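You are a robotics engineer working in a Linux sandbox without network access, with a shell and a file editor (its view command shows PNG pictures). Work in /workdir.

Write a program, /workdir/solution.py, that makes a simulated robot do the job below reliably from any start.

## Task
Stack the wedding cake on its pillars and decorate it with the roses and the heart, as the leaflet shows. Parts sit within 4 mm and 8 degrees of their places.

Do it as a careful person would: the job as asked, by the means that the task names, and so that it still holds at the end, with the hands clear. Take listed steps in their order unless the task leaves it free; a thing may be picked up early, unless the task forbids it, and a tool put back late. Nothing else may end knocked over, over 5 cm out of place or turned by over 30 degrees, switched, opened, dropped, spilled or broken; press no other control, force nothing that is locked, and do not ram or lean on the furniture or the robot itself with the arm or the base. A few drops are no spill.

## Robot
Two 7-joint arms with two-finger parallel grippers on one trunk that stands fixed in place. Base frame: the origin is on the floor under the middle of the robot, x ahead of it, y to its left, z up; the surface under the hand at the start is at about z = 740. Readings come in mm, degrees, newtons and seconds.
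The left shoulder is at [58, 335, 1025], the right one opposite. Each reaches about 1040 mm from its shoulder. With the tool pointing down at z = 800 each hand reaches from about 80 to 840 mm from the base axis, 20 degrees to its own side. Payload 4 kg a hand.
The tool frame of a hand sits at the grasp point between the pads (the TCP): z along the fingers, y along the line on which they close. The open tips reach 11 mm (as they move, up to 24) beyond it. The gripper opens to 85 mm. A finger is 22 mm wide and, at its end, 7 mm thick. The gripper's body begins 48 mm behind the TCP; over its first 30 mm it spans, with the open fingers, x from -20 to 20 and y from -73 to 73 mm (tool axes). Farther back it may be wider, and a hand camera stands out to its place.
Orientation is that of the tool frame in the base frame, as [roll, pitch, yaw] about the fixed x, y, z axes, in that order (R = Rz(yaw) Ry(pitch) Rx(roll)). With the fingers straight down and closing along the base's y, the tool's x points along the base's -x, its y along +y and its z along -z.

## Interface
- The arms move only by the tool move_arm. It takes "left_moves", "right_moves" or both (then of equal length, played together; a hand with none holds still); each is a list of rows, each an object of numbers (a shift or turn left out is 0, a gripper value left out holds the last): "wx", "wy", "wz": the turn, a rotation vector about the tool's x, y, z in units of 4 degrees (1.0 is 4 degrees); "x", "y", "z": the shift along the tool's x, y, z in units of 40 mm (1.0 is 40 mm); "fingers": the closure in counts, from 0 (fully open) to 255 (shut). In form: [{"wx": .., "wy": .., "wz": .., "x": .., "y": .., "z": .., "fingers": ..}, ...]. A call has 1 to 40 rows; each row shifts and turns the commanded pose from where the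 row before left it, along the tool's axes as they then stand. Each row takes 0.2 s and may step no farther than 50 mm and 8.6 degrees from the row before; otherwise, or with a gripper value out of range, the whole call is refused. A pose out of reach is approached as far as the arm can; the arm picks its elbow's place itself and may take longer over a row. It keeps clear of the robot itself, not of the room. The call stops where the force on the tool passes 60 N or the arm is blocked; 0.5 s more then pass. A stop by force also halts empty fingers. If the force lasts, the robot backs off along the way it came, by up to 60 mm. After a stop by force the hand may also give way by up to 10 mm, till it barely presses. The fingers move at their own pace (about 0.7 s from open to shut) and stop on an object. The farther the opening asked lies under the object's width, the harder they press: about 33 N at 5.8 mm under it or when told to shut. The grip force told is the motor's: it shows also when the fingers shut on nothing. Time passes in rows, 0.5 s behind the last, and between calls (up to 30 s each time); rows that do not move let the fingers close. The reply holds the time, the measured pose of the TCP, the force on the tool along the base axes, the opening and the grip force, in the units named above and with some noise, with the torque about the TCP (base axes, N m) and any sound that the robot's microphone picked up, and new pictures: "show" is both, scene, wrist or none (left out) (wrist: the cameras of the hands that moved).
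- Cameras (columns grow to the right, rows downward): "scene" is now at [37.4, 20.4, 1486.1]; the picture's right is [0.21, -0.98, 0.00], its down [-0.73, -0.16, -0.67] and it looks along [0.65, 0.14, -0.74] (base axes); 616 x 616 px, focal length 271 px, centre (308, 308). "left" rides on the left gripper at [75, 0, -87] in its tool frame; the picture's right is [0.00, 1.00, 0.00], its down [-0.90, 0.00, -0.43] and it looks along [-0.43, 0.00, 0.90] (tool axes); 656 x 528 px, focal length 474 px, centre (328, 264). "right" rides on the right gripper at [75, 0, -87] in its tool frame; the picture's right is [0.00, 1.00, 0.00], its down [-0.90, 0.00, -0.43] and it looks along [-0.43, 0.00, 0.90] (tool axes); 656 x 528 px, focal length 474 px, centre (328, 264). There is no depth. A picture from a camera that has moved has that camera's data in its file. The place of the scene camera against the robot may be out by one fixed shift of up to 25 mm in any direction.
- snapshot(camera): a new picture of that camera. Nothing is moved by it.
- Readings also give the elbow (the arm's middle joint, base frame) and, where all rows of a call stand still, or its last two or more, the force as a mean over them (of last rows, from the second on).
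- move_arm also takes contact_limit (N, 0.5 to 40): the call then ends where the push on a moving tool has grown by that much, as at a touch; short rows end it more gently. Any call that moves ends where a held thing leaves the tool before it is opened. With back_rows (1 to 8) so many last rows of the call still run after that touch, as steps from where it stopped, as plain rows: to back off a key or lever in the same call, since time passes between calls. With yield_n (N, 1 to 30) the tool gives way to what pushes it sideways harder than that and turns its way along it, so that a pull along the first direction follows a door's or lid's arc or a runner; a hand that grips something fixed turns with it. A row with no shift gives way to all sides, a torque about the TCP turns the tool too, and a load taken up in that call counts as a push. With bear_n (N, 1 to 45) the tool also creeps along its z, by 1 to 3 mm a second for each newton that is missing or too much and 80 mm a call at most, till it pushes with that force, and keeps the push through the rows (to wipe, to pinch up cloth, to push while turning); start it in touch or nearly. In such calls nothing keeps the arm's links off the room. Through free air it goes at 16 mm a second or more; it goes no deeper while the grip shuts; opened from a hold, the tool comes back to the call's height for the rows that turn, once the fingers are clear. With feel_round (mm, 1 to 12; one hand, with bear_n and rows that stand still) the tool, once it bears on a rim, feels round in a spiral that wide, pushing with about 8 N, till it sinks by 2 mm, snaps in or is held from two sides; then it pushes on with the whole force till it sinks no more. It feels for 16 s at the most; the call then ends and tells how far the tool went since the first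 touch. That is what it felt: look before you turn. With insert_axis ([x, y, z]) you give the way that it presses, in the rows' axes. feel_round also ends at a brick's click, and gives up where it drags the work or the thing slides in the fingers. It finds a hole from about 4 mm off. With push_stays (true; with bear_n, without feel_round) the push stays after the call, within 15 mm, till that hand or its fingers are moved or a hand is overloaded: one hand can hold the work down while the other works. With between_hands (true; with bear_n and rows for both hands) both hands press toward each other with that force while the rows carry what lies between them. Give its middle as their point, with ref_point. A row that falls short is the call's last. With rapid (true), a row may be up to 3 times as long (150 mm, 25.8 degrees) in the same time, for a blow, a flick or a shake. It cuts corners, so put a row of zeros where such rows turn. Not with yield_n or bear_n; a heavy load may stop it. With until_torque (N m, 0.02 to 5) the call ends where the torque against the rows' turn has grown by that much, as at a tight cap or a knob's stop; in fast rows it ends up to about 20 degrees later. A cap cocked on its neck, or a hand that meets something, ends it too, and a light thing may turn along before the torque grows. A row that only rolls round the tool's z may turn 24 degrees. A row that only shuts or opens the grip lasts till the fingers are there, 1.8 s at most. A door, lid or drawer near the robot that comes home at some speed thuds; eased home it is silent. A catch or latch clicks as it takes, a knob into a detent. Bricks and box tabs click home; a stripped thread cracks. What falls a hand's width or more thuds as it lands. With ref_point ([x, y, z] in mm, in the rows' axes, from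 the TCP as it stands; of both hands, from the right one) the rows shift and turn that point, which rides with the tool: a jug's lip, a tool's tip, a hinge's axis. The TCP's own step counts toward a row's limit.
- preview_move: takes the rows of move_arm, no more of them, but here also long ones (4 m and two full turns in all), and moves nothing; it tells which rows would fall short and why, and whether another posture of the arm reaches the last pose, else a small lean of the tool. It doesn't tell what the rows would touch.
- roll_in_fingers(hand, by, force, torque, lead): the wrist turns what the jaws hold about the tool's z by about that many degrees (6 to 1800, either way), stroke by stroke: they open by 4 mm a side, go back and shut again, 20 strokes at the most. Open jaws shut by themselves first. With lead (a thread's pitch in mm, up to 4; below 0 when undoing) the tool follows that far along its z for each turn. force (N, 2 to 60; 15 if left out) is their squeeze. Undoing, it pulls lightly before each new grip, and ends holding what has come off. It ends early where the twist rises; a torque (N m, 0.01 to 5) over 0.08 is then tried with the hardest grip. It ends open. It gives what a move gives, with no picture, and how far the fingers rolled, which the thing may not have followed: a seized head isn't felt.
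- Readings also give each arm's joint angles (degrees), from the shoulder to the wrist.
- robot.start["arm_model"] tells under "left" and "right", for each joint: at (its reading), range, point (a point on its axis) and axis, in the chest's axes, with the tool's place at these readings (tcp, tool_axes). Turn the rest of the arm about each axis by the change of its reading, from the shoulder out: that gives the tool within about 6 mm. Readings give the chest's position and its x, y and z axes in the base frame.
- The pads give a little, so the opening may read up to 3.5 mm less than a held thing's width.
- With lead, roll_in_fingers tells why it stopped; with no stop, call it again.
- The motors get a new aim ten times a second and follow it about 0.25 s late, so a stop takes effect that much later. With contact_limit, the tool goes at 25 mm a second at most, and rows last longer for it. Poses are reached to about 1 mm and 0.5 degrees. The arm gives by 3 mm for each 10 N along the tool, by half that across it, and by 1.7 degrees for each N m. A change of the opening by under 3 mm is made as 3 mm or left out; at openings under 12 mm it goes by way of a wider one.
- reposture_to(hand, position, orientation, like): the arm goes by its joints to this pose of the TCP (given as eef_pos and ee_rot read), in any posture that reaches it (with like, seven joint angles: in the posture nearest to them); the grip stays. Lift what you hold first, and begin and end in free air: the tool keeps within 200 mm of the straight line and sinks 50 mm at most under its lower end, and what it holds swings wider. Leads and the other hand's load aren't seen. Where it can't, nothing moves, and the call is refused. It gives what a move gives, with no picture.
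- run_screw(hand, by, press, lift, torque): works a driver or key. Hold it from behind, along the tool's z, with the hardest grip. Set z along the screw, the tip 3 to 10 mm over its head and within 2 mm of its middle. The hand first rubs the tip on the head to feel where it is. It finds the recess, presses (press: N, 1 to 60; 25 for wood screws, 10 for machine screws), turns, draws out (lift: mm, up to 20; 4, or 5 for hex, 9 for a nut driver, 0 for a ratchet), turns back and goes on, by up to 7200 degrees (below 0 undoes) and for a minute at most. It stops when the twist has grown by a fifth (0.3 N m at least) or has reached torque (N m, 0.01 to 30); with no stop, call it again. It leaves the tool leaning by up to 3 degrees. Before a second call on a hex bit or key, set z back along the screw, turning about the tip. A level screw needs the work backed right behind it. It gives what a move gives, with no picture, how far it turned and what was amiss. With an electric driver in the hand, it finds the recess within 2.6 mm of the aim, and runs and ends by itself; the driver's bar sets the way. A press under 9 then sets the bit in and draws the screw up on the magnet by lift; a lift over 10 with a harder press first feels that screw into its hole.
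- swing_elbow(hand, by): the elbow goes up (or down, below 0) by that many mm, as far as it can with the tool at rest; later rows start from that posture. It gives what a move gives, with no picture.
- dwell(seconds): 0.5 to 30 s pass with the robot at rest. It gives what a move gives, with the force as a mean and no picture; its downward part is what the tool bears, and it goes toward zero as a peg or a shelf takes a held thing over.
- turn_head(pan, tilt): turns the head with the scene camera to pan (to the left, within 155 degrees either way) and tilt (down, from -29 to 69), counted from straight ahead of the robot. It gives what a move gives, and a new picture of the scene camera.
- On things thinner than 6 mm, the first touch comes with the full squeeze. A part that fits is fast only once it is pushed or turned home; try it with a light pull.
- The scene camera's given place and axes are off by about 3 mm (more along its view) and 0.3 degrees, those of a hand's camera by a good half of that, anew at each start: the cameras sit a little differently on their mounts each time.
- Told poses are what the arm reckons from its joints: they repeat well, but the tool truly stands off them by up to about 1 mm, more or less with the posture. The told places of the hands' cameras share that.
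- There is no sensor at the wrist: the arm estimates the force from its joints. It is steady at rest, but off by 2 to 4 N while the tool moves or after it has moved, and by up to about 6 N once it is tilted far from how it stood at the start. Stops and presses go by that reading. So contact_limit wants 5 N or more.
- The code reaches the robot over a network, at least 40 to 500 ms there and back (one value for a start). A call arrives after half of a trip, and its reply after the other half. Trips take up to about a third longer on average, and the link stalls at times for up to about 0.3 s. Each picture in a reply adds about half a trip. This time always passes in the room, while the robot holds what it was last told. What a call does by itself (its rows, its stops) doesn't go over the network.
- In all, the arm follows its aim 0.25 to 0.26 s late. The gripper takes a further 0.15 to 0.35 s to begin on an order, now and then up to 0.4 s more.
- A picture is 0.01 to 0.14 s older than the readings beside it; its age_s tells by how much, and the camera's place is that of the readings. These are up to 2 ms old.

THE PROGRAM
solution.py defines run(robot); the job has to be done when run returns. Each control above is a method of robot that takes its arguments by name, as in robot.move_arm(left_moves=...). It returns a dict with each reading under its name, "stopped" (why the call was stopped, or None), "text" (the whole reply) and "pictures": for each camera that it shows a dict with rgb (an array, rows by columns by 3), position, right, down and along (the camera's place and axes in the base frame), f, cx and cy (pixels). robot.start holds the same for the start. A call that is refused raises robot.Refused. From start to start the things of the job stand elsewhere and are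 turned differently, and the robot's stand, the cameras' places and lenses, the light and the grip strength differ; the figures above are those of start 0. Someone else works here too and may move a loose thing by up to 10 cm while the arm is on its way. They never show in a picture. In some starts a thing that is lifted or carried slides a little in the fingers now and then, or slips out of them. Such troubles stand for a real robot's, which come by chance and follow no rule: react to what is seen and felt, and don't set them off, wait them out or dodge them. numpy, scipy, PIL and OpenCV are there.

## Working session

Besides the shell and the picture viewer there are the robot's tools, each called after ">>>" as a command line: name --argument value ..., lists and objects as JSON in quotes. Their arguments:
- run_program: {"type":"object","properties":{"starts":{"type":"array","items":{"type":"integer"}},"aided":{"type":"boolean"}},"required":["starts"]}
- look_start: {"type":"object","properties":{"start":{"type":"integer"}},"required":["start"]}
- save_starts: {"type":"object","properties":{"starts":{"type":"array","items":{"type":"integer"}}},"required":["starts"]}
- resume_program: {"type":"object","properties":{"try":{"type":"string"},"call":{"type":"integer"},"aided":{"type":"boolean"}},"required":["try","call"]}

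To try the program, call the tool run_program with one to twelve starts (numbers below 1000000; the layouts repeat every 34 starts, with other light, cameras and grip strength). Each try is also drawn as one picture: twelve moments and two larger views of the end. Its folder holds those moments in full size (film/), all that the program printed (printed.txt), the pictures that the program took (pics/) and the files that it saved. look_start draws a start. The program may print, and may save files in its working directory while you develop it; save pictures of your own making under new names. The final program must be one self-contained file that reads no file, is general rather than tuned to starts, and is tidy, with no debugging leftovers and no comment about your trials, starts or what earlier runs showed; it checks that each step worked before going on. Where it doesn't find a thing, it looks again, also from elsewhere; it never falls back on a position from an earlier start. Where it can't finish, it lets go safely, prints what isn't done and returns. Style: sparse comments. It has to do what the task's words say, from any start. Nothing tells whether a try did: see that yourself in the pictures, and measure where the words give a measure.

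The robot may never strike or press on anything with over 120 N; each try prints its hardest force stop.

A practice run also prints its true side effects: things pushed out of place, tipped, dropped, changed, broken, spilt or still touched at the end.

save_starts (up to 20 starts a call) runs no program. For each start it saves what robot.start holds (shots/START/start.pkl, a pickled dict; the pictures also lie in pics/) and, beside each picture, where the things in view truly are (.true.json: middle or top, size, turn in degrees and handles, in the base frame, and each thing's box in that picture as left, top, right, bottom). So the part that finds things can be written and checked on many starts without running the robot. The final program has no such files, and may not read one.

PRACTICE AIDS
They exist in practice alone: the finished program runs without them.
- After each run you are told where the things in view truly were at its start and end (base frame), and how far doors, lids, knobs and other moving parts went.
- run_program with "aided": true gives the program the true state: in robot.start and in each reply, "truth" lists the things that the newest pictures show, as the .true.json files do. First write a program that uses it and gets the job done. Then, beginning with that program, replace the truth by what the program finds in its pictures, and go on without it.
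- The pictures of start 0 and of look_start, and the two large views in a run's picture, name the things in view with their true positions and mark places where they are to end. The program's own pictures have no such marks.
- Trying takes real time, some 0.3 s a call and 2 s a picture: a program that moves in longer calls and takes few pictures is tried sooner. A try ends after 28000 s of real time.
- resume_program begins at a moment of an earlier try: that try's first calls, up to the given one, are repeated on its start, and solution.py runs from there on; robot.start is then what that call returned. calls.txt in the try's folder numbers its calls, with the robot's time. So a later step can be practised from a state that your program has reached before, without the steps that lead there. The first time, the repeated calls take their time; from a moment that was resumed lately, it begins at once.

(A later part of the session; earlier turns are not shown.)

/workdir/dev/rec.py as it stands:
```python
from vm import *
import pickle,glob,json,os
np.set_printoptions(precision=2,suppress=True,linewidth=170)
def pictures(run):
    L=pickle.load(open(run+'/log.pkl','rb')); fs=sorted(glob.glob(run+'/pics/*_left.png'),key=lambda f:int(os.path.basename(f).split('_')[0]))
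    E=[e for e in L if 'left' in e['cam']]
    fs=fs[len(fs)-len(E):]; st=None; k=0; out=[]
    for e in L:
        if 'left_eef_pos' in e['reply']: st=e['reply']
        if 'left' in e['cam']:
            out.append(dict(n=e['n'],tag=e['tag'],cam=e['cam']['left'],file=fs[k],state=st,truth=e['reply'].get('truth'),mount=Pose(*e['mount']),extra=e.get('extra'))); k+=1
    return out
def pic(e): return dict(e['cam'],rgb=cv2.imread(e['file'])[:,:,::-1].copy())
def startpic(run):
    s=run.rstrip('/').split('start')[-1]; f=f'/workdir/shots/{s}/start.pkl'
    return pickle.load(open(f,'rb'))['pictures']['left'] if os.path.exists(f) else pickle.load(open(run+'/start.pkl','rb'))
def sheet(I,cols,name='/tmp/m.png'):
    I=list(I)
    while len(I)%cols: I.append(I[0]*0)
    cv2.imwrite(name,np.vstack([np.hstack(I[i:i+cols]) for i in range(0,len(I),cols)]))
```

```bash
cd /workdir/dev; cat src/d_job.py
```

```text
# The job

TRIES = 7
PARKED = {"right": Pose([330, -450, 1100], DOWN), "left": Pose([450, 480, 1130], leaning(35, 0))}
SEARCH = [np.array([x, y, TABLE + 50]) for x, y in
          ((530, -70), (560, 420), (680, 400), (600, 180), (440, 420), (440, 150), (640, -100), (720, 100), (620, 520))]
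# Columns that stand for the kit to the left of the work.
KEEP_OUT = [(x, y, 45, TABLE + top) for x in range(550, 780, 40) for y, top in ((660, 45), (695, 125))]
SMALL_GRIPS = [Pose([-0.5, 0, 41], leaning(0, lean)) for lean in (8, 20)]
SMALL_WIDTH = 47


def viewpoint(target, heading, lean, distance):
    """The tool's pose from which the camera sees the target clear of the fingers."""
    R = leaning(heading, lean)
    return Pose(target - R @ (CAMERA_AT + CAMERA_AXES @ [0, -0.14, 0.99] * distance), R)


def pusher(centre, heading, gap=0):
    """The left hand upright behind the middle tier's plate, its fingers 56 apart."""
    return upright(centre, heading) @ Pose([76.6 + gap, 0, 3 + fingertip(56)], DOWN)


def beneath(place):
    """Where the lifters are clear of the middle tier's plate."""
    return place.p - (4 if place.p[2] > TABLE + 5 else 0) * UP


@dataclass
class Hold:
    """The tool's pose on what it holds, points on that thing's outside, and the hole that it came from."""
    tool: Pose
    points: np.ndarray
    home: Site = None
    crosswise: bool = False


class Job:
    def __init__(self, robot):
        self.arms, self.troubles = Arms(robot), (Trouble, robot.Refused)
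        self.rack, self.bottom, self.middle, self.small = self.stands = make_stands()
        self.mount = Pose(CAMERA_AT, CAMERA_AXES)
        self.cast = colour_cast(robot.start["pictures"]["left"])
        self.hold, self.failures, self.chance = None, 0, np.random.default_rng(0)

    def steps(self):
        return [("finding the tiers and the rack", lambda: self.persist(self.survey)),
                ("the large rose", lambda: self.fill(self.bottom, LARGE_ROSE)),
                ("the small roses", lambda: self.fill(self.bottom, ROSE)),
                ("the long pillars", lambda: self.fill(self.bottom, LONG_PILLAR)),
                ("the middle tier", lambda: self.persist(self.stack, self.middle, self.bottom, self.bring_middle)),
                ("the short pillars", lambda: self.fill(self.middle, SHORT_PILLAR)),
                ("the small tier", lambda: self.persist(self.stack, self.small, self.middle, self.bring_small)),
                ("the heart", lambda: self.fill(self.small, HEART))]

    def persist(self, step, *arguments):
        """Tries a step till it works, each time anew from the parking places."""
        for self.failures in range(TRIES):
            try:
                return step(*arguments)
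            except self.troubles as trouble:
                if self.failures == TRIES - 1:
                    raise
                print(f"Trying again: {trouble}.")
                self.withdraw()

    def choose(self, options, lack):
        """The best of these scored options; the more often the step has failed, the more the choice varies."""
        if not options:
            raise Trouble(lack)
        return max(options, key=lambda option: option[0] + self.chance.normal(0, 0.6 * self.failures))[1]

    # Getting about

    def known(self, but=None):
        return [stand for stand in self.stands if stand.place and stand is not but]

    def columns(self, but=None, table=True):
        found = [column for stand in self.known(but) for column in stand.columns()]
        return np.array(found + KEEP_OUT + [(0, 0, 5000, TABLE if table else 0)])

    def follow(self, goal, hand, opening=None, step=45, carried=None):
        """Goes by the shortest free route that the arm can follow, and says whether there was one."""
        widths = {round(self.arms.width(hand)), round(opening or self.arms.width(hand))}
        load = [self.hold.tool.inverse().at(self.hold.points)] if self.hold and hand == "left" else []
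        points, columns = np.vstack([*map(hand_points, widths), *load]), self.columns(carried)
        free = (stops for margin, stops in product((22, 7), routes(self.arms.pose(hand), goal))
                if is_free(stops, points, columns, hand, margin))
        for stops in islice(free, 6):
            if self.arms.can_follow(stops, hand):
                stopped = self.arms.play({hand: through(stops, step)}, opening)
                if stopped or self.arms.pose(hand).distance(goal) > 8:
                    raise Trouble(f"the {hand} hand did not get there ({stopped})")
                return True
        return False

    def travel(self, goal, hand="left", opening=None):
        """Goes to the goal, if need be by way of the parking place, to turn the wrist or change the posture."""
        for _ in range(4):
            swing = winding(goal) - winding(self.arms.pose()) if hand == "left" else 0
            if abs(swing) < 130 and self.follow(goal, hand, opening):
                return
            stop = PARKED[hand]
            if hand == "left":
                stop = Pose(stop.p, leaning(facing(stop.p) + winding(goal) - swing + np.clip(swing / 2, -120, 120), 0))
            if not self.follow(stop, hand) and self.arms.pose(hand).p[2] < 1160:
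                break
            self.arms.reposture(stop, hand)
        raise Trouble(f"there is no free way for the {hand} hand")

    def withdraw(self):
        """Raises the hands off the work and parks them."""
        away = [hand for hand, parked in PARKED.items() if self.arms.pose(hand).distance(parked) > 8]
        for hand in away:
            self.arms.shift(np.clip(1170 - self.arms.pose(hand).p[2], 0, 90) * UP, 15, hand)
        for hand in away:
            with suppress(*self.troubles):
                self.travel(PARKED[hand], hand)
                self.arms.reposture(PARKED[hand], hand)

    # Looking

    def look(self):
        return View(self.arms.picture(), self.mount, self.cast)

    def look_at(self, target, distance, lean=10, aside=5):
        poses = [viewpoint(target, facing(target) + aside + turned, lean + more, distance)
                 for turned, more in product(range(0, 100, 20), range(0, 50, 4))]
        self.travel(max(poses, key=lambda pose: (min(spare_reach(pose), 20), not cramped(pose))))
        return self.look()

    def update(self, stand, views, slack=0.5):
        """Corrects the stand's place from these views and returns the marks that they show."""
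        others = [other for other in self.known(stand) if other.level == stand.level and other.radius > stand.radius]
        place, matches = identify(views, stand, stand.place, others)
        if matches:
            firm = slack < 1 and stand.place is not None and place.near(stand.place)
            stand.place = refine(matches, stand.place if firm else place, stand.level, slack, firm)
        return matches

    def confirm(self, stand, view):
        """Corrects the stand's place from a close view, which has to show it about where it was."""
        before = stand.place
        if not self.update(stand, [view]) or not stand.place.near(before):
            raise Trouble(f"the {stand.name} is not where it was")

    def inspect(self, stand):
        views = (self.look_at(stand.top(), 200 + stand.radius, 15, aside) for aside in (5, 30, 55))
        return stand.place is not None and any(len(self.update(stand, [view])) >= 2 for view in views)

    def locate(self, stand):
        """Looks closely at the stand, and searches for it if it is not where it was."""
        if self.inspect(stand):
            return
        if stand.place and self.update(stand, [self.look_at(stand.top(), 380)]) and self.inspect(stand):
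            return
        for spot in SEARCH if stand.level == TABLE else []:
            stand.place = None
            view = self.look_at(spot, 400)
            for missing in self.stands:
                if missing.place is None:
                    self.update(missing, [view])
            if self.inspect(stand):
                return
        raise Trouble(f"the {stand.name} is not to be seen")

    def calibrate(self):
        """Finds how the hand camera sits on its mount."""
        for spot in SEARCH:
            mount, misfit = fit_mount(self.look())
            if misfit < 0.8 and np.linalg.norm(mount.p - CAMERA_AT) < 6:
                self.mount = mount
                return
            self.look_at(spot, 400)
        raise Trouble("the camera does not see the fingers clearly")

    def survey(self):
        for hand, parked in PARKED.items():
            self.arms.reposture(parked, hand)
        self.calibrate()
        self.update(self.bottom, [View(self.arms.robot.start["pictures"]["left"], self.mount, self.cast)])
        for stand in self.stands:
            self.locate(stand)

    # Roses, pillars and the heart

    def best_hold(self, stand, sites, tools):
        """The roomiest way to hold a part at one of the sites: site, heading and the tool's pose on the part."""
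        found = []
        for site in sites:
            kind, hole = site.kind, stand.hole(site)
            columns = np.vstack([self.columns(stand), *stand.columns(body=False, without=site)])
            asides = [stand.place.yaw - facing(hole)] if kind is HEART else range(3, 70, 6)
            for aside, (rank, tool) in product(asides, enumerate(tools)):
                pose = upright(hole, facing(hole) + aside) @ tool
                room = clearance(pose.at(hand_points(kind.opening)), columns)
                reach = spare_reach(pose.moved((kind.height + 20) * UP))
                if room > 1.5 and reach > 0:
                    score = min(room, 10) + min(reach, 40) / 5 - abs(aside - 12) / 25 - 1.5 * rank
                    found.append((score, (site, facing(hole) + aside, tool)))
        return self.choose(found, f"there is no room for the hand at the {stand.name}")

    def holding(self, kind):
        return -4 < self.arms.width() - kind.width < 7

    def look_at_held(self):
        """Takes a picture, and from it how the part now sits in the fingers."""
        kind, view = self.hold.home.kind, self.look()
        if not self.holding(kind):
            raise Trouble(f"the {kind.name} has left the fingers")
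        self.hold.tool = fit_hold(view, kind, self.hold.tool)
        return view

    def take(self, kind):
        """Draws a part from the rack."""
        def gripping(up):
            return upright(rack.hole(site) + up * UP, heading) @ tool

        rack, arms = self.rack, self.arms
        self.locate(rack)
        sites = [site for site in rack.sites if site.kind is kind and site.filled]
        site, heading, tool = self.best_hold(rack, sites, [kind.tool(*grip) for grip in kind.grips])
        self.travel(gripping(kind.height + 15), opening=kind.opening)
        before = rack.place
        if self.update(rack, [self.look()]) and not rack.place.near(before):
            raise Trouble("the rack is not where it was")
        if arms.lower(gripping(4), 12, contact_limit=7) or arms.lower(gripping(0), 4, contact_limit=7):
            raise Trouble(f"the hand met something on its way to the {kind.name}")
        arms.grip(kind.width - 6)
        if abs(arms.width() - kind.width) > 3:
            arms.grip(kind.opening)
            raise Trouble(f"the fingers did not close on the {kind.name}")
        pose = arms.pose()
        self.hold, site.filled = Hold(tool, kind.points(), site), False
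        if arms.shift((kind.spike + 8) * UP, 8):
            raise Trouble(f"the {kind.name} did not come out of the rack")
        self.travel(pose.moved((kind.spike + 70) * UP - 30 * ahead(heading)))
        before = rack.place
        if self.update(rack, [self.look()]) and rack.place.near(before):
            held = upright(rack.hole(site), heading).inverse() @ pose
            self.hold.tool = Pose(held.p * [1, 0, 1], leaning(0, np.degrees(np.arcsin(held.R[0, 2]))))
        self.look_at_held()

    def insert(self, stand, site):
        """Sets the held part into the hole and lets go."""
        def placing(up, back=0, aside=0):
            return upright(stand.hole(site), heading) @ Pose([-back, aside, up]) @ self.hold.tool

        kind, arms = site.kind, self.arms
        _, heading, _ = self.best_hold(stand, [site], [self.hold.tool])
        self.travel(placing(kind.spike + 55, 90, 25 if kind is HEART else 0))
        if not self.update(stand, [self.look_at_held()]):
            self.locate(stand)
            raise Trouble(f"the {stand.name} is not where it was")
        for back in (0, 0, 2, -2):
            tool = self.hold.tool
            self.travel(placing(kind.spike + 20))
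            self.confirm(stand, self.look_at_held())
            tip = tool.inverse().at([0, 0, -kind.spike])
            if self.hold.tool is not tool:
                continue
            for up, step in ((kind.spike + 3, 5), (kind.spike - 5, 1.5), (1.5, 4)):
                if arms.lower(placing(up, back), step, tip, contact_limit=6):
                    break
            height = arms.pose().p[2] - placing(0).p[2]
            if height < kind.spike - 10 and not hole_shows(self.look(), stand.hole(site), kind.hole):
                break
            arms.shift((kind.spike + 20 - height) * UP, 8)
        else:
            raise Trouble(f"the {kind.name} does not go into its hole")
        arms.grip(kind.opening)
        site.filled = True
        arms.go(placing(kind.height + 15), 12)
        if not standing(self.look(), stand, site):
            raise Trouble(f"the {kind.name} is not seen in its hole")
        self.hold = None

    def fill_site(self, stand, site):
        if self.hold and not self.holding(site.kind):
            self.trace(stand, site)
        if not site.filled:
            if not self.hold:
                self.take(site.kind)
            if self.hold.crosswise:
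                self.regrip(site.kind)
            self.insert(stand, site)

    def fill(self, stand, kind):
        sites = [site for site in stand.sites if site.kind is kind]
        for site in sorted(sites, key=lambda site: -np.linalg.norm((stand.hole(site) - SHOULDER["left"])[:2])):
            self.persist(self.fill_site, stand, site)

    # A part that has left the fingers

    def trace(self, stand, site):
        """Looks for the part in its hole and where it came from, or else all over the table, and picks it up."""
        kind, found = site.kind, []
        for owner, hole in ((stand, site), (self.rack, self.hold.home)):
            target = owner.hole(hole) + kind.height / 2 * UP
            hole.filled = any(standing(self.look_at(target, 220, 30, aside), owner, hole) for aside in (5, 25, 45))
            if hole.filled:
                self.hold = None
                return
        self.arms.grip(OPEN)
        for spot in grid([340, 540, 720], [-120, 160, 440], [TABLE + 50]):
            with suppress(Trouble):
                found += sightings(self.look_at(spot, 360, -20, 5 + self.failures % 3 * 45), kind, self.columns())
< truncated lines 310-341 >
...s = (12, kind.height / 2, kind.height - 18) if kind in PILLARS else (kind.middle,)
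        grips = [(*grip, False) for grip in kind.grips]
        grips += [(lean, 8, level + 11 * np.sign(91 - lean), True) for lean, level in product((65, 90, 115, 150), levels)]
        for (lean, past, level, crosswise), spin in product(grips, [0] if kind is HEART else range(-180, 180, 15)):
            for flip, depth in product((0, 180) if crosswise else (0,), np.arange(past, 0, -1.5)):
                tool = kind.tool(lean, depth, level) @ upright([0, 0, 0], flip)
                pose = part @ upright([0, 0, 0], spin) @ tool
                if (pose.R[2, 2] < -0.4 and 5 < winding(pose) < 305 and not cramped(pose)
                        and spare_reach(pose.moved(70 * UP)) > 5 and clearance(pose.at(points), columns) > 1.2):
                    room = clearance(pose.at(points), columns[:-1] - [0, 0, 0, 6])
                    score = depth / 2 + min(room, 7) - 4 * crosswise - 12 * abs(pose.R[2, 1]) - pose.R[2, 2]
                    options.append((score, (pose, tool, crosswise)))
        pose, tool, crosswise = self.choose(options, f"there is no room for the hand at the fallen {kind.name}")
        self.travel(pose.moved(60 * UP), opening=opening)
        if arms.lower(pose.moved(6 * UP), 8, contact_limit=7) or arms.lower(pose, 2, contact_limit=6):
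            raise Trouble(f"the hand met something on its way to the fallen {kind.name}")
        arms.grip(kind.width - 6)
        self.hold = Hold(tool, kind.points(), self.hold.home, crosswise)
        if not self.holding(kind):
            arms.grip(opening)
            raise Trouble(f"the fingers did not close on the fallen {kind.name}")
        arms.shift(70 * UP, 10)

    def lay_down(self, kind):
        """Lays the held part on the open table, turned so that it can be taken well, and returns it as a trial."""
        columns, options = self.columns(table=False), []
        for spot, aside in product(grid([380, 430], range(0, 500, 50), [TABLE + kind.lying_height]), (70, 100)):
            trial = np.r_[spot, facing(spot) + aside, 90]
            poses = [lying(kind, trial) @ tool for tool in (self.hold.tool, kind.tool(*kind.grips[1]))]
            if all(5 < winding(pose) < 305 and spare_reach(pose) > 15 and not cramped(pose) for pose in poses):
                room = min(clearance(pose.at(hand_points(OPEN)), columns) for pose in poses)
                options.append((min(room, 90) / 10 - np.linalg.norm(spot - self.arms.pose().p) / 300, (trial, poses[0])))
        trial, pose = self.choose(options, f"there is no room to lay the {kind.name} down")
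        self.travel(pose.moved(40 * UP))
        self.arms.lower(pose.moved(1.5 * UP), 4, contact_limit=6)
        self.arms.grip(kind.width + 8)
        self.arms.shift(60 * UP, 10)
        return trial

    def regrip(self, kind):
        trial = self.lay_down(kind)
        self.arms.grip(OPEN)
        if part := self.examine(kind, trial):
            self.pick_up(kind, part)
        if not part or self.hold.crosswise:
            raise Trouble(f"the {kind.name} is not yet held so that it can be set in")

    # The tiers

    def seated(self, tier, seat):
        """Looks from two sides whether a tier that was set on its pillars sits there."""
        views = [self.look_at(tier.top(), 200, lean, aside) for lean, aside in ((30, 50), (25, 5))]
        if len(self.update(tier, views, slack=6)) < 4 and not self.inspect(tier):
            tier.place, tier.level = None, TABLE
            return False
        if tier.place.distance(seat) > 3.2 or tier.place.tilt > 2.5 or abs(wrap(tier.place.yaw - seat.yaw)) > 6:
            return False
        tier.place = upright([*tier.place.p[:2], seat.p[2]], tier.place.yaw)
        return True

    def stack(self, tier, base, bring):
        if self.hold or tier.level == TABLE or not self.seated(tier, base.seat()):
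            bring()
            tier.place, tier.level = base.seat(), base.seat().p[2]
            if not self.seated(tier, base.seat()):
                raise Trouble(f"the {tier.name} does not sit on its pillars")

    def lifting_room(self, centre, across):
        """How well both hands fit at the middle tier if it stands there; below zero they do not."""
        columns, spare = self.columns(self.middle, table=False), []
        for gap, up in ((0, 0), (15, 0), (30, 80)):
            for hand, pose in Lifters(centre + up * UP, across, gap).poses().items():
                spare += [spare_reach(pose, hand) - 12, clearance(pose.at(hand_points(OPEN)), columns) - 10]
        return min(spare)

    def lifting_line(self, start, goal):
        """The best direction from the right hand to the left for carrying the tier between these places."""
        swing = wrap(goal.yaw - start.yaw)
        options = []
        for across in range(65, 116, 5):
            room = min(self.lifting_room(start.p, across), self.lifting_room(goal.p, across + swing))
            if room > 0 and 65 <= across + swing <= 115:
                options.append((min(room, 25) - abs(across + swing / 2 - 88) / 3, across))
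        return self.choose(options, "") if options else None

    def push_middle(self):
        """Draws the middle tier toward the robot, to where there is room for both hands."""
        tier, arms = self.middle, self.arms
        centre, columns = tier.place.p, self.columns(tier, table=False)
        options = []
        for aside, length in product(range(3, 75, 6), range(30, 300, 15)):
            heading = facing(centre) + aside
            goal = centre - length * ahead(heading)
            if goal[0] < 370 or heading < facing(goal) + 2:
                continue
            start = pusher(centre, heading, 6)
            way = np.linspace(centre, goal, 12)
            room = min(clearance(start.at(hand_points(56)), columns), clearance(way, columns) - PLATE,
                       spare_reach(start.moved(80 * UP)))
            ease = min(self.lifting_room(goal, across) for across in (75, 100)) if room > 3 else 0
            if ease > 0:
                options.append((min(room, 15) + min(ease, 20) / 2 - length / 20, (heading, length)))
        heading, length = self.choose(options, "there is no way to draw the middle tier into the open")
        self.travel(pusher(centre, heading, 6).moved(80 * UP), opening=56)
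        for up in (52, 0):
            self.confirm(tier, self.look())
            if arms.lower(pusher(tier.place.p, heading, 6).moved(up * UP), 4, contact_limit=7):
                raise Trouble("the hand met something behind the middle tier")
        tier.place = tier.place.moved(-length * ahead(heading))
        arms.go(pusher(tier.place.p, heading), 6)
        arms.go(pusher(tier.place.p, heading, 8), 8)
        arms.shift(80 * UP, 20)

    def reach_under_middle(self, across):
        tier, arms = self.middle, self.arms
        hands = Lifters(tier.place.p + 80 * UP, across, 30)
        for hand, pose in hands.poses().items():
            self.travel(pose, hand, OPEN)
        if tier.level == TABLE:
            self.confirm(tier, self.look())
        for up, gap in ((58, 26), (38, 22), (20, 17), (4, 12)):
            stopped = hands.move(arms, beneath(tier.place) + up * UP, gap, 4, contact_limit=7)
            if stopped or not in_place(self.look(), tier):
                hands.move(arms, hands.centre + 10 * UP, gap + 8, 6)
                raise Trouble("the middle tier is not where it was")
        hands.centre = beneath(tier.place)
        for hand, pose in hands.poses().items():
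            arms.lower(pose, 3, (0, -OPEN / 2, 11), hand)
        return hands

    def carry_middle(self, goal, across):
        """Lifts the tier between both hands and sets it down at the goal, or back if something is amiss."""
        def over(place):
            return hands.move(arms, [*place.p[:2], top], -1, 12, across + wrap(place.yaw - start.yaw))

        def carried():
            view = self.look()
            roses = [site for site in self.bottom.sites if site.kind is ROSE]
            on_cake = hands.centre[2] > TABLE + 100 and np.linalg.norm((hands.centre - self.bottom.place.p)[:2]) < 10
            return (has_ribbon(view, tier, Pose(hands.centre))
                    and (not on_cake or any(standing(view, self.bottom, site) for site in roses)))

        tier, arms = self.middle, self.arms
        hands = self.reach_under_middle(across)
        start = tier.place
        top = max(start.p[2], goal.p[2]) + 22
        hands.move(arms, hands.centre, -1, 2)
        hands.move(arms, start.p + 12 * UP, -1, 2)
        arrived = not over(start) and carried() and not over(goal) and carried()
        if not arrived:
            over(start)
        tier.place = goal if arrived else start
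        hands.move(arms, tier.place.p + 10 * UP, -1, 4 if arrived else 12)
        hands.move(arms, beneath(tier.place), -1, 2, **{} if arrived else {"contact_limit": 8})
        hands.move(arms, hands.centre, 17, 3)
        if not arrived:
            raise Trouble("the middle tier was not carried to its place")
        self.withdraw()

    def bring_middle(self):
        tier = self.middle
        for _ in range(4):
            for stand in (self.bottom, self.small, tier) if tier.level == TABLE else ():
                self.locate(stand)
            seat = self.bottom.seat()
            turned = upright(tier.place.p, seat.yaw)
            if across := self.lifting_line(tier.place, seat):
                return self.carry_middle(seat, across)
            if abs(wrap(seat.yaw - tier.place.yaw)) > 8 and (across := self.lifting_line(tier.place, turned)):
                self.carry_middle(turned, across)
            else:
                self.push_middle()
        raise Trouble("there is no room for both hands at the middle tier")

    def small_hold(self, seat):
        """The roomiest way to take the small tier, such that the wrist can also set it down: heading and grip."""
        tier, options = self.small, []
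        swing = wrap(seat.yaw - tier.place.yaw)
        columns = self.columns(tier, table=False) if tier.level == TABLE else np.array(KEEP_OUT)
        right, left = sorted((facing(tier.place.p), facing(seat.p) - swing))
        for heading, (rank, grip) in product(np.arange(left + 6, right + 315, 8), enumerate(SMALL_GRIPS)):
            at_seat = upright(seat.p + 30 * UP, heading + swing) @ grip
            poses = [upright(tier.place.p, heading) @ Pose([-back, 0, up]) @ grip
                     for back, up in ((0, 0), (30, 0), (60, 70), (0, 60))]
            room = min(clearance(np.vstack([pose.at(hand_points(OPEN)) for pose in poses]), columns),
                       *(spare_reach(pose) - 5 for pose in [*poses, at_seat]))
            if room > 3:
                options.append((min(room, 15) - min(heading - left, 80) / 10 - 3 * rank, (heading, grip)))
        return self.choose(options, "there is no room for the hand at the small tier")

    def take_small(self, heading, grip):
        """Takes the small tier with a squeeze too light to mark it."""
        def gripping(back, up):
            return upright(tier.place.p, heading) @ Pose([-back, 0, up]) @ grip

        tier, arms = self.small, self.arms
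        self.travel(gripping(60, 70), opening=OPEN)
        for back, up in ((50, 52), (42, 34), (36, 17), (30, 0), (4, 0), (0, 0)):
            if up > 20 and tier.level == TABLE:
                self.confirm(tier, self.look())
            elif back and not in_place(self.look(), tier):
                raise Trouble("the small tier is not where it was")
            if arms.lower(gripping(back, up), 4, contact_limit=7):
                raise Trouble("the hand met something on its way to the small tier")
        arms.grip(SMALL_WIDTH)
        arms.wait(1)
        self.hold = Hold(tier.place.inverse() @ arms.pose(), np.vstack([ring(41, 0, 16), ring(41, 14, 16)]))
        arms.shift(24 * UP, 4)

    def small_hangs_straight(self):
        """Finds from its ribbon whether the held tier has slid; if so, its hole has to agree."""
        view, tier = self.look(), self.small
        slid = ribbon_shift(view, tier, view.tool @ self.hold.tool.inverse())
        if abs(slid) > 1.5:
            tool = self.hold.tool.moved(-slid * UP)
            if not hole_shows(view, (view.tool @ tool.inverse()).at(tier.height * UP), HEART.hole):
                return False
            self.hold.tool = tool
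        return True

    def carry_small(self, place, back=0):
        pose = place @ self.hold.tool
        return self.follow(pose.moved(30 * UP + back * ahead(pose.yaw)), "left", step=20, carried=self.small)

    def set_small_down(self, place):
        arms, pose = self.arms, place @ self.hold.tool
        arms.lower(pose.moved(12 * UP), 5)
        arms.lower(pose.moved(0.5 * UP), 2)
        arms.grip(OPEN)
        self.hold = None
        arms.shift(50 * UP + 15 * ahead(pose.yaw), 10)

    def bring_small(self):
        tier = self.small
        if not self.hold:
            for stand in (self.middle, tier) if tier.level == TABLE else ():
                self.locate(stand)
            self.take_small(*self.small_hold(self.middle.seat()))
        seat = self.middle.seat()
        if (self.small_hangs_straight() and self.carry_small(seat, 45) and in_place(self.look(), self.middle)
                and self.carry_small(seat) and self.small_hangs_straight()):
            return self.set_small_down(seat)
        if self.arms.squeeze() < 0.9:
            self.hold, tier.place, tier.level = None, seat, seat.p[2]
            raise Trouble("the small tier has left the fingers")
        if self.carry_small(tier.place):
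            self.set_small_down(tier.place)
        raise Trouble("the small tier was not carried to its place")

    # The end

    def leave(self):
        """Returns what is still in the fingers to the rack, or lays it on the table, and parks the hands."""
        self.withdraw()
        if self.hold and self.hold.home and self.holding(self.hold.home.kind):
            with suppress(*self.troubles):
                self.insert(self.rack, self.hold.home)
            self.withdraw()
        if self.hold and (not self.hold.home or self.holding(self.hold.home.kind)):
            columns = self.columns(table=False)
            spot = max(grid([400], range(0, 400, 50), [TABLE]), key=lambda spot: clearance(spot[None], columns))
            with suppress(*self.troubles):
                self.travel(upright(spot + 70 * UP, facing(spot) + 10) @ self.hold.tool)
                self.arms.shift(-70 * UP, 3, contact_limit=6)
                self.arms.grip(OPEN)
            self.hold = None
            self.withdraw()


def run(robot):
    job = Job(robot)
    steps = job.steps()
    for k, (_, step) in enumerate(steps):
        try:
            step()
        except job.troubles as trouble:
            print(f"Stopped: {trouble}. Not done: {', '.join(name for name, _ in steps[k:])}.")
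            break
    job.leave()
```

```bash
cd /workdir/dev; sed -n 292,362p src/d_job.py; echo ------; cat src/z_dev.py; echo ------; cat e6.py; echo -----; cat ed.py; cat exp.sh
```

```text
        for site in sorted(sites, key=lambda site: -np.linalg.norm((stand.hole(site) - SHOULDER["left"])[:2])):
            self.persist(self.fill_site, stand, site)

    # A part that has left the fingers

    def trace(self, stand, site):
        """Looks for the part in its hole and where it came from, or else all over the table, and picks it up."""
        kind, found = site.kind, []
        for owner, hole in ((stand, site), (self.rack, self.hold.home)):
            target = owner.hole(hole) + kind.height / 2 * UP
            hole.filled = any(standing(self.look_at(target, 220, 30, aside), owner, hole) for aside in (5, 25, 45))
            if hole.filled:
                self.hold = None
                return
        self.arms.grip(OPEN)
        for spot in grid([340, 540, 720], [-120, 160, 440], [TABLE + 50]):
            with suppress(Trouble):
                found += sightings(self.look_at(spot, 360, -20, 5 + self.failures % 3 * 45), kind, self.columns())
        for trial in distinct(found)[:4]:
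            if part := self.examine(kind, trial):
                return self.pick_up(kind, part)
        raise Trouble(f"the {kind.name} is lost")

    def examine(self, kind, trial):
        """The pose of the fallen part, if close views from several sides show it near the trial."""
        point, columns, views = trial[:3], self.columns(), []
        around = [viewpoint(point, facing(point) + aside, lean, distance)
                  for aside, (lean, distance) in product(range(10, 300, 20), ((-8, 210), (-22, 300)))]
        for pose in around:
            sight = np.linspace(pose.at(CAMERA_AT), point + 25 * UP, 30)
            if (spare_reach(pose) > 10 and not cramped(pose) and clearance(sight, columns) > 0
                    and all(abs(wrap(pose.yaw - view.tool.yaw)) > 55 for view in views) and len(views) < 4):
                with suppress(Trouble):
                    if clearance(pose.at(hand_points(OPEN)), columns) > 15:
                        self.travel(pose)
                        views.append(self.look())
        found = [(score, other) for view in views for score, other in sightings(view, kind, columns)
                 if np.linalg.norm(other[:3] - point) < 30]
        trials = [other for _, other in sorted(found, key=lambda sighting: -sighting[0])[:4]]
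        score, trial = max((fit_lying(views, kind, other) for other in trials), key=lambda fit: fit[0], default=(0, 0))
        if len(views) > 1 and score > 0.6:
            part = lying(kind, trial)
            return part.moved(-max(0, clearance(part.at(kind.points()), columns)) * UP)

    def pick_up(self, kind, part):
        """Takes a part that lies, if there is room with a grip that serves to set it in, or else crosswise."""
        arms, columns, options = self.arms, self.columns(), []
        opening = kind.width + 10
        points = np.vstack([hand_points(opening), hand_points(kind.width)])
        levels = (12, kind.height / 2, kind.height - 18) if kind in PILLARS else (kind.middle,)
        grips = [(*grip, False) for grip in kind.grips]
        grips += [(lean, 8, level + 11 * np.sign(91 - lean), True) for lean, level in product((65, 90, 115, 150), levels)]
        for (lean, past, level, crosswise), spin in product(grips, [0] if kind is HEART else range(-180, 180, 15)):
            for flip, depth in product((0, 180) if crosswise else (0,), np.arange(past, 0, -1.5)):
                tool = kind.tool(lean, depth, level) @ upright([0, 0, 0], flip)
                pose = part @ upright([0, 0, 0], spin) @ tool
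                if (pose.R[2, 2] < -0.4 and 5 < winding(pose) < 305 and not cramped(pose)
                        and spare_reach(pose.moved(70 * UP)) > 5 and clearance(pose.at(points), columns) > 1.2):
                    room = clearance(pose.at(points), columns[:-1] - [0, 0, 0, 6])
                    score = depth / 2 + min(room, 7) - 4 * crosswise - 12 * abs(pose.R[2, 1]) - pose.R[2, 2]
                    options.append((score, (pose, tool, crosswise)))
        pose, tool, crosswise = self.choose(options, f"there is no room for the hand at the fallen {kind.name}")
        self.travel(pose.moved(60 * UP), opening=opening)
        if arms.lower(pose.moved(6 * UP), 8, contact_limit=7) or arms.lower(pose, 2, contact_limit=6):
            raise Trouble(f"the hand met something on its way to the fallen {kind.name}")
        arms.grip(kind.width - 6)
        self.hold = Hold(tool, kind.points(), self.hold.home, crosswise)
        if not self.holding(kind):
            arms.grip(opening)
            raise Trouble(f"the fingers did not close on the fallen {kind.name}")
        arms.shift(70 * UP, 10)
------


# ---- development hooks ----
import pickle, time, traceback
np.set_printoptions(precision=1, suppress=True, linewidth=200)
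_D = dict(n=0, pic=0, truth=[], log=[], last={}, job=None, tag='')
_LOG = open('dev.txt', 'w')
_NAME = {"bottom tier": "bottom cake tier", "middle tier": "middle cake tier", "small tier": "small cake tier"}


def _say(*a):
    print('[c%d t%.0f]' % (_D['n'], _D.get('t', 0)), *a, flush=True, file=_LOG)


class _Proxy:
    def __init__(s, robot):
        s._r, s.start, s.Refused = robot, robot.start, robot.Refused

    def __getattr__(s, name):
        def call(**kw):
            r = getattr(s._r, name)(**kw)
            _D['n'] += 1
            _D['t'] = r.get('t', _D.get('t', 0))
            if r.get('truth'): _D['truth'] = r['truth']
            if r.get('pictures'):
                _D['pic'] += 1
            if name == 'preview_move' and 'short' in r['text']: _say('preview:', r['text'][:200])
            if r.get('stopped'): _say('STOP', r['stopped'][:110], 'F', r.get('left_force'), 'w', r.get('left_grip_width'))
            for k in r:
                if 'sound' in k.lower() or 'hear' in k.lower(): _say('SOUND', k, r[k])
            _D['log'].append(dict(n=_D['n'], pic=_D['pic'], name=name, tag=_D['tag'], kw={k: v for k, v in kw.items() if 'moves' not in k},
                                  reply={k: v for k, v in r.items() if k not in ('pictures', 'text')},
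                                  cam={c: {a: b for a, b in p.items() if a != 'rgb'} for c, p in (r.get('pictures') or {}).items()},
                                  mount=(_D['job'].mount.p, _D['job'].mount.R) if _D['job'] else None))
            return r
        return call


def _wrap(cls, name, after=None, before=None):
    f = getattr(cls, name)
    def g(self, *a, **k):
        if before: before(self, *a, **k)
        r = f(self, *a, **k)
        if after: after(self, r, *a, **k)
        return r
    setattr(cls, name, g)


def _after_update(job, m, stand, views, slack=0.5):
    err = ''
    for t in _D['truth']:
        if t['name'] == _NAME.get(stand.name) and stand.place is not None:
            err = 'err %s yaw %.1f' % (stand.place.p - [*t['centre'][:2], t['foot_top_z'][0]], wrap(stand.place.yaw - t['yaw'] - 90))
    if stand.name == 'rack' and stand.place is not None:
        e = [np.array(stand.hole(s)[:2]) - t['centre'][:2] for s in stand.sites if s.filled for t in _D['truth']
             if np.hypot(*(stand.hole(s)[:2] - t['centre'][:2])) < 12 and t['foot_top_z'][0] < 762]
        if e: err = 'err %s' % np.mean(e, 0)
    _say(' upd', stand.name, ''.join(x.mark.look[0] for x in m), None if stand.place is None else '%s %.1f' % (stand.place.p, stand.place.yaw), err, ('tilt %.1f' % stand.place.tilt) if slack > 2 and m else '')


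def _after_look(job, view):
    _D['log'][-1]['extra'] = dict(columns=job.columns(), trial=_D.get('trial'), cast=job.cast)
    tool = view.tool
    for t in _D['truth']:
        c = tool.inverse().at(t['centre'])
        if np.linalg.norm(c) < (110 if 'middle' in t['name'] else 60 if 'heart' in t['name'] else 45) and ('carry' in _D['tag'] if 'middle' in t['name'] else job.hold or 'small' in _D['tag']) and 'bottom' not in t['name']:
            _say('   hand', t['name'], c, 'tilt', t['tilt'], 'yaw', t['yaw'], 'at', t['centre'], 'w', job.arms.width(), job.arms.state['left_gripper_force'])


def _tagger(name):
    def before(job, *a, **k):
        _D['tag'] = name + ' ' + ' '.join(getattr(x, 'name', '') or (('%d,%d' % (x.u, x.v)) if hasattr(x, 'u') else '') for x in a)
        _say('==', _D['tag'])
    return before


_wrap(Job, '__init__', lambda job, r, *a: _D.update(job=job))
_wrap(Job, 'update', _after_update)
_wrap(Job, 'look', _after_look)
for _n in ('take', 'insert', 'trace', 'push_middle', 'carry_middle', 'bring_small', 'seated'):
    _wrap(Job, _n, before=_tagger(_n))
_wrap(Job, 'calibrate', lambda job, r: _say('mount', job.mount.p - CAMERA_AT))
_TN = {'large rose': 'large sugar rose', 'rose': 'sugar rose', 'heart': 'heart topper'}


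def _before_examine(job, kind, trial):
    _D['trial'], _D['tag'] = trial, 'examine ' + kind.name


def _after_examine(job, part, kind, trial):
    T = [(t['centre'], t['tilt'], t['yaw']) for t in _D['truth'] if t['name'] == _TN.get(kind.name, kind.name) and np.linalg.norm(t['centre'] - trial[:3]) < 45]
    c = part and part.at([0, 0, (kind.height - kind.spike) / 2])
    _say('EXAMINED', kind.name, trial, 'scores', _D.pop('fits', []), part and '%s tilt %.0f head %.0f' % (c, part.tilt, bearing(part.R[:, 2])), 'truth', T)
    _D['trial'] = None


_fit_lying = fit_lying


def fit_lying(*a):
    r = _fit_lying(*a)
    _D.setdefault('fits', []).append(round(float(r[0]), 2))
    return r


_wrap(Job, 'examine', _after_examine, _before_examine)
_wrap(Job, 'pick_up', lambda job, r, *a: _say('PICKED crosswise', job.hold.crosswise, 'tool', job.hold.tool.p, 'w', job.arms.width()), _tagger('pick_up'))
_wrap(Job, 'lay_down', before=_tagger('lay_down'))
_run = run
_print = print


def print(*a, **k):
    if 'file' not in k: _say('PRINT', *a)
    _print(*a, **k)


_fit_hold = fit_hold


def fit_hold(view, kind, tool):
    new = _fit_hold(view, kind, tool)
    if new is not tool: _say('REFIT', kind.name, (tool @ new.inverse()).at([0, 0, -kind.spike]) + [0, 0, kind.spike], 'pitch', tool.turn_to(new))
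    return new




_ribbon_shift = ribbon_shift


def ribbon_shift(*a):
    r = _ribbon_shift(*a)
    _say('   ribbon %.1f' % r)
    return r


_hole_shows = hole_shows


def hole_shows(*a):
    r = _hole_shows(*a)
    if r != ('small' in _D['tag'] and 'bring' in _D['tag']) and 'trace' not in _D['tag']: _say('HOLE SHOWS', r)
    return r


def run(robot):
    t0 = time.process_time()
    try:
        _run(_Proxy(robot))
    except Exception:
        traceback.print_exc()
    print(_D['tag'])
    _say('cpu', time.process_time() - t0)
    pickle.dump(_D['log'], open('log.pkl', 'wb'))
------


# practice only: let go of a carried part at a random moment
_R = np.random.default_rng()
_DROP = dict(p=0.3, left=None, most=99, kinds=None, span=(6, 48))
_getattr = _Proxy.__getattr__


def _dropping(s, name):
    call = _getattr(s, name)
    if name != 'move_arm': return call
    def move(**kw):
        job, rows_ = _D['job'], kw.get('left_moves')
        if _DROP['left'] is None or not rows_ or not (job.hold and job.hold.home) or 'fingers' in rows_[0]: return call(**kw)
        if _DROP['left'] >= len(rows_) - 3 or 'contact_limit' in kw:
            _DROP['left'] = max(0, _DROP['left'] - len(rows_) + 2)
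            if 'contact_limit' in kw: _DROP['left'] = None
            return call(**kw)
        k, kind = _DROP['left'], job.hold.home.kind
        _DROP['left'] = None; _DROP['most'] -= 1
        rows_ = [dict(r) for r in rows_[:k + 3]]
        rows_[k]['fingers'] = closure(kind.width + 6)
        call(**dict(kw, left_moves=rows_))
        r = call(left_moves=[dict(fingers=closure(kind.width - 6))])
        _say('DROPPED', kind.name, np.array(r['left_eef_pos']), r['left_grip_width'], r.get('heard'))
        return dict(r, stopped='the held thing left the tool')
    return move


_Proxy.__getattr__ = _dropping


def _arm_drop(job, kind):
    _DROP['left'] = int(_R.integers(*_DROP['span'])) if _R.random() < _DROP['p'] and _DROP['most'] > 0 and (not _DROP['kinds'] or kind.name in _DROP['kinds']) else None


_wrap(Job, 'take', before=_arm_drop)


def _exp(robot):
    global TRIES
    TRIES = 3
    _DROP.update(p=1, span=(4, 26))
    job = Job(robot)
    job.persist(job.survey)
    B, M, S = job.bottom, job.middle, job.small
    for stand, site in [(B, B.sites[0]), (B, B.sites[1]), (B, B.sites[2]), (B, B.sites[5]), (B, B.sites[6]), (M, M.sites[0]), (M, M.sites[1]), (S, S.sites[0])]:
        try:
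            job.persist(job.fill_site, stand, site)
            print('DONE', site.kind.name)
        except job.troubles as t:
            print('FAILED', site.kind.name, t)
            job.withdraw(); job.arms.grip(OPEN); job.hold = None
    job.leave()
_run = _exp
-----
class F:
    def __init__(s,n): s.p='/workdir/dev/src/'+n+'.py'; s.s=open(s.p).read()
    def __call__(s,a,b):
        assert s.s.count(a)==1,(s.s.count(a),a); s.s=s.s.replace(a,b); open(s.p,'w').write(s.s)
    def between(s,a,b,new):
        assert s.s.count(a)==1,(s.s.count(a),a); i=s.s.index(a); j=s.s.index(b,i+1) if b else len(s.s); s.s=s.s[:i]+new+s.s[j:]; open(s.p,'w').write(s.s)
A,B,C,D,Z=(F(n) for n in('a_model','b_vision','c_moving','d_job','z_dev'))
#!/bin/bash
# exp.sh file : dev build + experiment appended
cd /workdir/dev; ./build.sh dev >/dev/null; cat "$1" >> /workdir/solution.py; rm -rf /tmp/cnt; mkdir -p /tmp/cnt; python3 -c "import ast;ast.parse(open('/workdir/solution.py').read())"
```

```bash
cd /workdir/dev; cat t24.py; echo -----; cat ex.py; echo ----; cat mock.py; ls; ls ../runs | tail -30
```

```text
from ex import *
import sys
seen=[]
for c in exams(sys.argv[1]):
    k=c['kind']
    if not any(w in k.name for w in sys.argv[2:]) or (c['truth'] and c['truth'][-1]['centre'] in seen) or len(c['E'])<2: continue
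    V=views(c)
    S=sorted([(s,t) for v in V for s,t in sightings(v,k,c['columns']) if np.linalg.norm(t[:3]-c['trial'][:3])<30],key=lambda o:-o[0])
    R=[fit_lying(V,k,t) for _,t in S[:4]]
    if not R: continue
    s,t=max(R,key=lambda o:o[0]); mid=[0,0,(k.height-k.spike)/2]; p=lying(k,t); q=settled(p,k,c['columns'])
    if c['truth']:
        u=c['truth'][-1]; seen.append(u['centre'])
        print(c['run'][-7:],c['n'],k.name,[round(float(r[0]),2) for r in R],'err',(q.at(mid)-u['centre']).round(1),'settle %.1f tilt %.0f/%d'%(q.p[2]-p.p[2],p.tilt,u['tilt']))
    elif s>0.45: print('   false',c['run'][-7:],c['n'],k.name,len(V),'%.2f'%s,q.at(mid),t[3:],'settle %.1f'%(q.p[2]-p.p[2]))
-----
from rec import *
KINDS={k.name:k for k in (LARGE_ROSE,ROSE,LONG_PILLAR,SHORT_PILLAR,HEART)}
TN={'large rose':'large sugar rose','rose':'sugar rose','long pillar':'long pillar','short pillar':'short pillar','heart':'heart topper'}
def exams(pattern):
    out=[]
    for run in sorted(glob.glob('/workdir/runs/'+pattern)):
        last=None
        for e in pictures(run):
            t=e['extra'] and e['extra'].get('trial')
            if t is None: continue
            if last is None or not np.array_equal(last,t): out.append(dict(run=run[-11:],n=e['n'],kind=KINDS[e['tag'][8:]],trial=t,E=[],columns=e['extra']['columns'],truth=[]))
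            last=t; c=out[-1]; c['E'].append(e)
            c['truth']=c['truth'] or [u for u in e['truth'] if u['name']==TN[c['kind'].name] and np.linalg.norm(u['centre']-t[:3])<45 and u['tilt']>5]
    return out
def views(c): return [View(pic(e),e['mount'],e['extra']['cast']) for e in c['E']]
def draw(im,v,kind,t,col=(0,255,0)):
    P=t[:3]+(kind.whole_outline-kind.middle*UP)@lying_axes(t[None],-UP if kind is HEART else t[None,:3]-v.eye.p)[0]
    for s in v.project(P): cv2.polylines(im,[np.int32(s*16)],False,col,1,cv2.LINE_AA,4)
def crop(e,v,p,size=260,out=300,kind=None,t=None,text=''):
    im=cv2.imread(e['file'])
    if t is not None: draw(im,v,kind,t)
    im=cv2.resize(cv2.getRectSubPix(im,(size,size),tuple(map(float,v.project(np.array(p,float))))),(out,out)); cv2.putText(im,text,(3,18),0,.55,(0,255,255),2); return im
if __name__=='__main__':
    I=[]; seen=[]
    for c in exams('036*'):
        if not c['truth'] or c['truth'][0]['centre'] in seen: continue
        seen.append(c['truth'][0]['centre']); V=views(c); k=c['kind']
        S=sorted([(s,t) for v in V for s,t in sightings(v,k,c['columns']) if np.linalg.norm(t[:3]-c['trial'][:3])<30],key=lambda o:-o[0])
        s,t=max((fit_lying(V,k,t) for _,t in S[:4]),key=lambda o:o[0],default=(0,c['trial']))
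        row=[crop(e,v,t[:3],kind=k,t=t,text='%.2f'%likeness(v,k,1.2)(t[None])[0]) for e,v in zip(c['E'],V)]
        I+=(row+[row[0]*0]*4)[:4]; print(c['run'],c['n'],k.name,t,c['truth'][0]['centre'],c['truth'][0]['tilt'])
    sheet(I,4)
----
import sys,json,glob,pickle,time
sys.path.insert(0,'/workdir/dev')
import numpy as np
import ik as IK
import vm
from vm import *
np.set_printoptions(precision=0,suppress=True,linewidth=200)
def layout(s):
    T={}
    for f in glob.glob(f'/workdir/shots/{s}/pics/*.true.json'):
        for t in json.load(open(f))['things']: T[t['name']]=t
    P=lambda n: upright([*T[n]['centre'][:2],740],T[n]['yaw']+90)
    r=P('large sugar rose')@Pose([26,-50,0])
    return {'bottom tier':P('bottom cake tier'),'middle tier':P('middle cake tier'),'small tier':P('small cake tier'),'rack':r}
class Refused(Exception): pass
class Mock:
    Refused=Refused
    def __init__(s,start,useik):
        s.start=pickle.load(open(f'/workdir/shots/{start}/start.pkl','rb')); s.st={k:v for k,v in s.start.items() if k!='pictures'}
        s.P={h:Pose(s.st[h+'_eef_pos'],turn('xyz',s.st[h+'_ee_rot'])) for h in('left','right')}
        s.q={h:np.array(s.st[h+'_joint angles']) for h in s.P}; s.n=0; s.rows=0; s.useik=useik; s.tag=''; s.worst={}
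    def rep(s):
        s.n+=1
        for h,p in s.P.items():
            s.st[h+'_eef_pos']=p.p; s.st[h+'_ee_rot']=Rotation.from_matrix(p.R).as_euler('xyz',degrees=True)
        return dict(s.st,stopped=None)
    def move_arm(s,**kw):
        for h in s.P:
            for r in kw.get(h+'_moves',[]):
                s.rows+=1
                d=np.array([r.get(k,0) for k in'xyz'])*40; w=np.array([r.get('w'+k,0) for k in 'xyz'])*4
                assert np.linalg.norm(d)<=50 and np.linalg.norm(w)<=8.6,(d,w)
                s.P[h]=s.P[h]@Pose(d,Rotation.from_rotvec(w,degrees=True).as_matrix())
                if 'fingers' in r:
                    w=OPEN-r['fingers']/255*OPEN; s.st[h+'_grip_width']=w+(6 if len(r)==1 and min(abs(k.width-6-w) for k in (ROSE,LARGE_ROSE,HEART,LONG_PILLAR,SHORT_PILLAR))<0.3 else 0); s.st[h+'_gripper_force']=20
            if s.useik and kw.get(h+'_moves'):
                s.q[h],e,m,_=IK.ik(h,s.P[h].p,s.P[h].R,s.q[h],40)
                if e>2 or m<1: s.worst[s.tag,h]=min(s.worst.get((s.tag,h),99),round(m-e,1)); s.worst.setdefault("q",s.q[h].round())
        return s.rep()
    def dwell(s,**k): return s.rep()
    def preview_move(s,**k): s.n+=1; return {}
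    def reposture_to(s,hand,position,orientation,like):
        s.P[hand]=Pose(position,turn('xyz',orientation))
        if s.useik: s.q[hand]=IK.ik(hand,s.P[hand].p,s.P[hand].R,like,40)[0]
        return s.rep()
vm.in_place=vm.has_ribbon=vm.standing=lambda *a:True
vm.hole_shows=vm.ribbon_shift=lambda *a:0
vm.fit_hold=lambda v,k,t:t
vm.View=lambda *a:None
class J(Job):
    def look(s): s.pics+=1; return None
    def update(s,stand,views,slack=.5):
        if stand.place is None: stand.place=s.L[stand.name]
        return [1]*6
    def calibrate(s): pass
    def small_hangs_straight(s): return True
    def persist(s,step,*a): return step(*a)
    def push_middle(s):
        a=s.middle.place.p; super().push_middle(); s.notes.append(f'push {a[:2]}->{s.middle.place.p[:2]}')
    def carry_middle(s,goal,across):
        s.notes.append(f'carry b{across} sw{wrap(goal.yaw-s.middle.place.yaw):.0f} z{goal.p[2]:.0f}'); super().carry_middle(goal,across)
    def withdraw(s):
        super().withdraw()
        for h in PARKED:
            if s.arms.pose(h).distance(PARKED[h])>1: s.notes.append('NOT PARKED '+h)
def displace(L,rng):
    R={'bottom tier':112,'middle tier':72,'small tier':41,'rack':150}
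    n=rng.choice(['middle tier','small tier'])
    while True:
        p=L[n].p+ahead(rng.uniform(0,360))*rng.uniform(40,100)
        if all(np.linalg.norm(p-L[o].p)>R[o]+R[n]+18 for o in L if o!=n) and p[0]+R[n]<820 and p[1]+R[n]<610: break
    L[n]=upright(p,L[n].yaw+rng.uniform(-10,10)); return f'{n[:3]}{p[:2]}'
if __name__=='__main__':
  useik='ik' in sys.argv; seeds=[int(a[1:]) for a in sys.argv[1:] if a[0]=='m']
  for st,seed in product([int(a) for a in sys.argv[1:] if a.isdigit()] or range(20),seeds or [None]):
    t0=time.process_time(); m=Mock(st,useik); j=J(m); j.L=layout(st); j.pics=0; j.notes=[]; steps=j.steps()
    if seed is not None:
        j.notes.append(displace(j.L,np.random.default_rng(seed*100+st))); steps=[steps[0],steps[4],steps[6]]
        for x in j.bottom.sites+j.rack.sites[:1]+j.rack.sites[2:6]+j.rack.sites[10:]: x.filled=not x.filled
    try:
        for name,step in steps: m.tag=name; step()
        j.leave(); res='ok'
    except Trouble as e:
        import traceback; res=f'FAIL {name}: {e} '+' '.join(f'{f.name}:{f.lineno}' for f in traceback.extract_tb(e.__traceback__)[2:])
    print(st,res,'calls',m.n,'rows',m.rows,'pics',j.pics,'cpu %.0f'%(time.process_time()-t0),'|','; '.join(j.notes),m.worst or '',flush=True)
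base.py
build.sh
drop.py
e1.py
e2.py
e3.py
e4.py
e5.py
e6.py
ed.py
ev.py
ex.py
exp.sh
fall.py
geo.py
ik.py
inhand.py
joints.py
lying.py
mock.py
mont.py
moved.py
rec.py
src
src_v1
src_v2
src_v3
src_v4
summ.py
t1.py
t10.py
t11.py
t12.py
t13.py
t14.py
t15.py
t16.py
t17.py
t18.py
t19.py
t2.py
t20.py
t21.py
t22.py
t23.py
t24.py
t3.py
t3lib.py
t4.py
t5.py
t6.py
t7.py
t8.py
t9.py
up.py
vis0.py
vm.py
028_start44
028_start45
028_start46
028_start47
028_start48
028_start49
028_start50
029_start1
029_start11
029_start16
029_start19
029_start4
029_start8
030_start51
030_start52
030_start53
030_start69
031_start53
032_start53
033_start53
034_start53
035_start53
036_start14
036_start2
036_start5
036_start9
037_start10
037_start15
037_start3
037_start6
```

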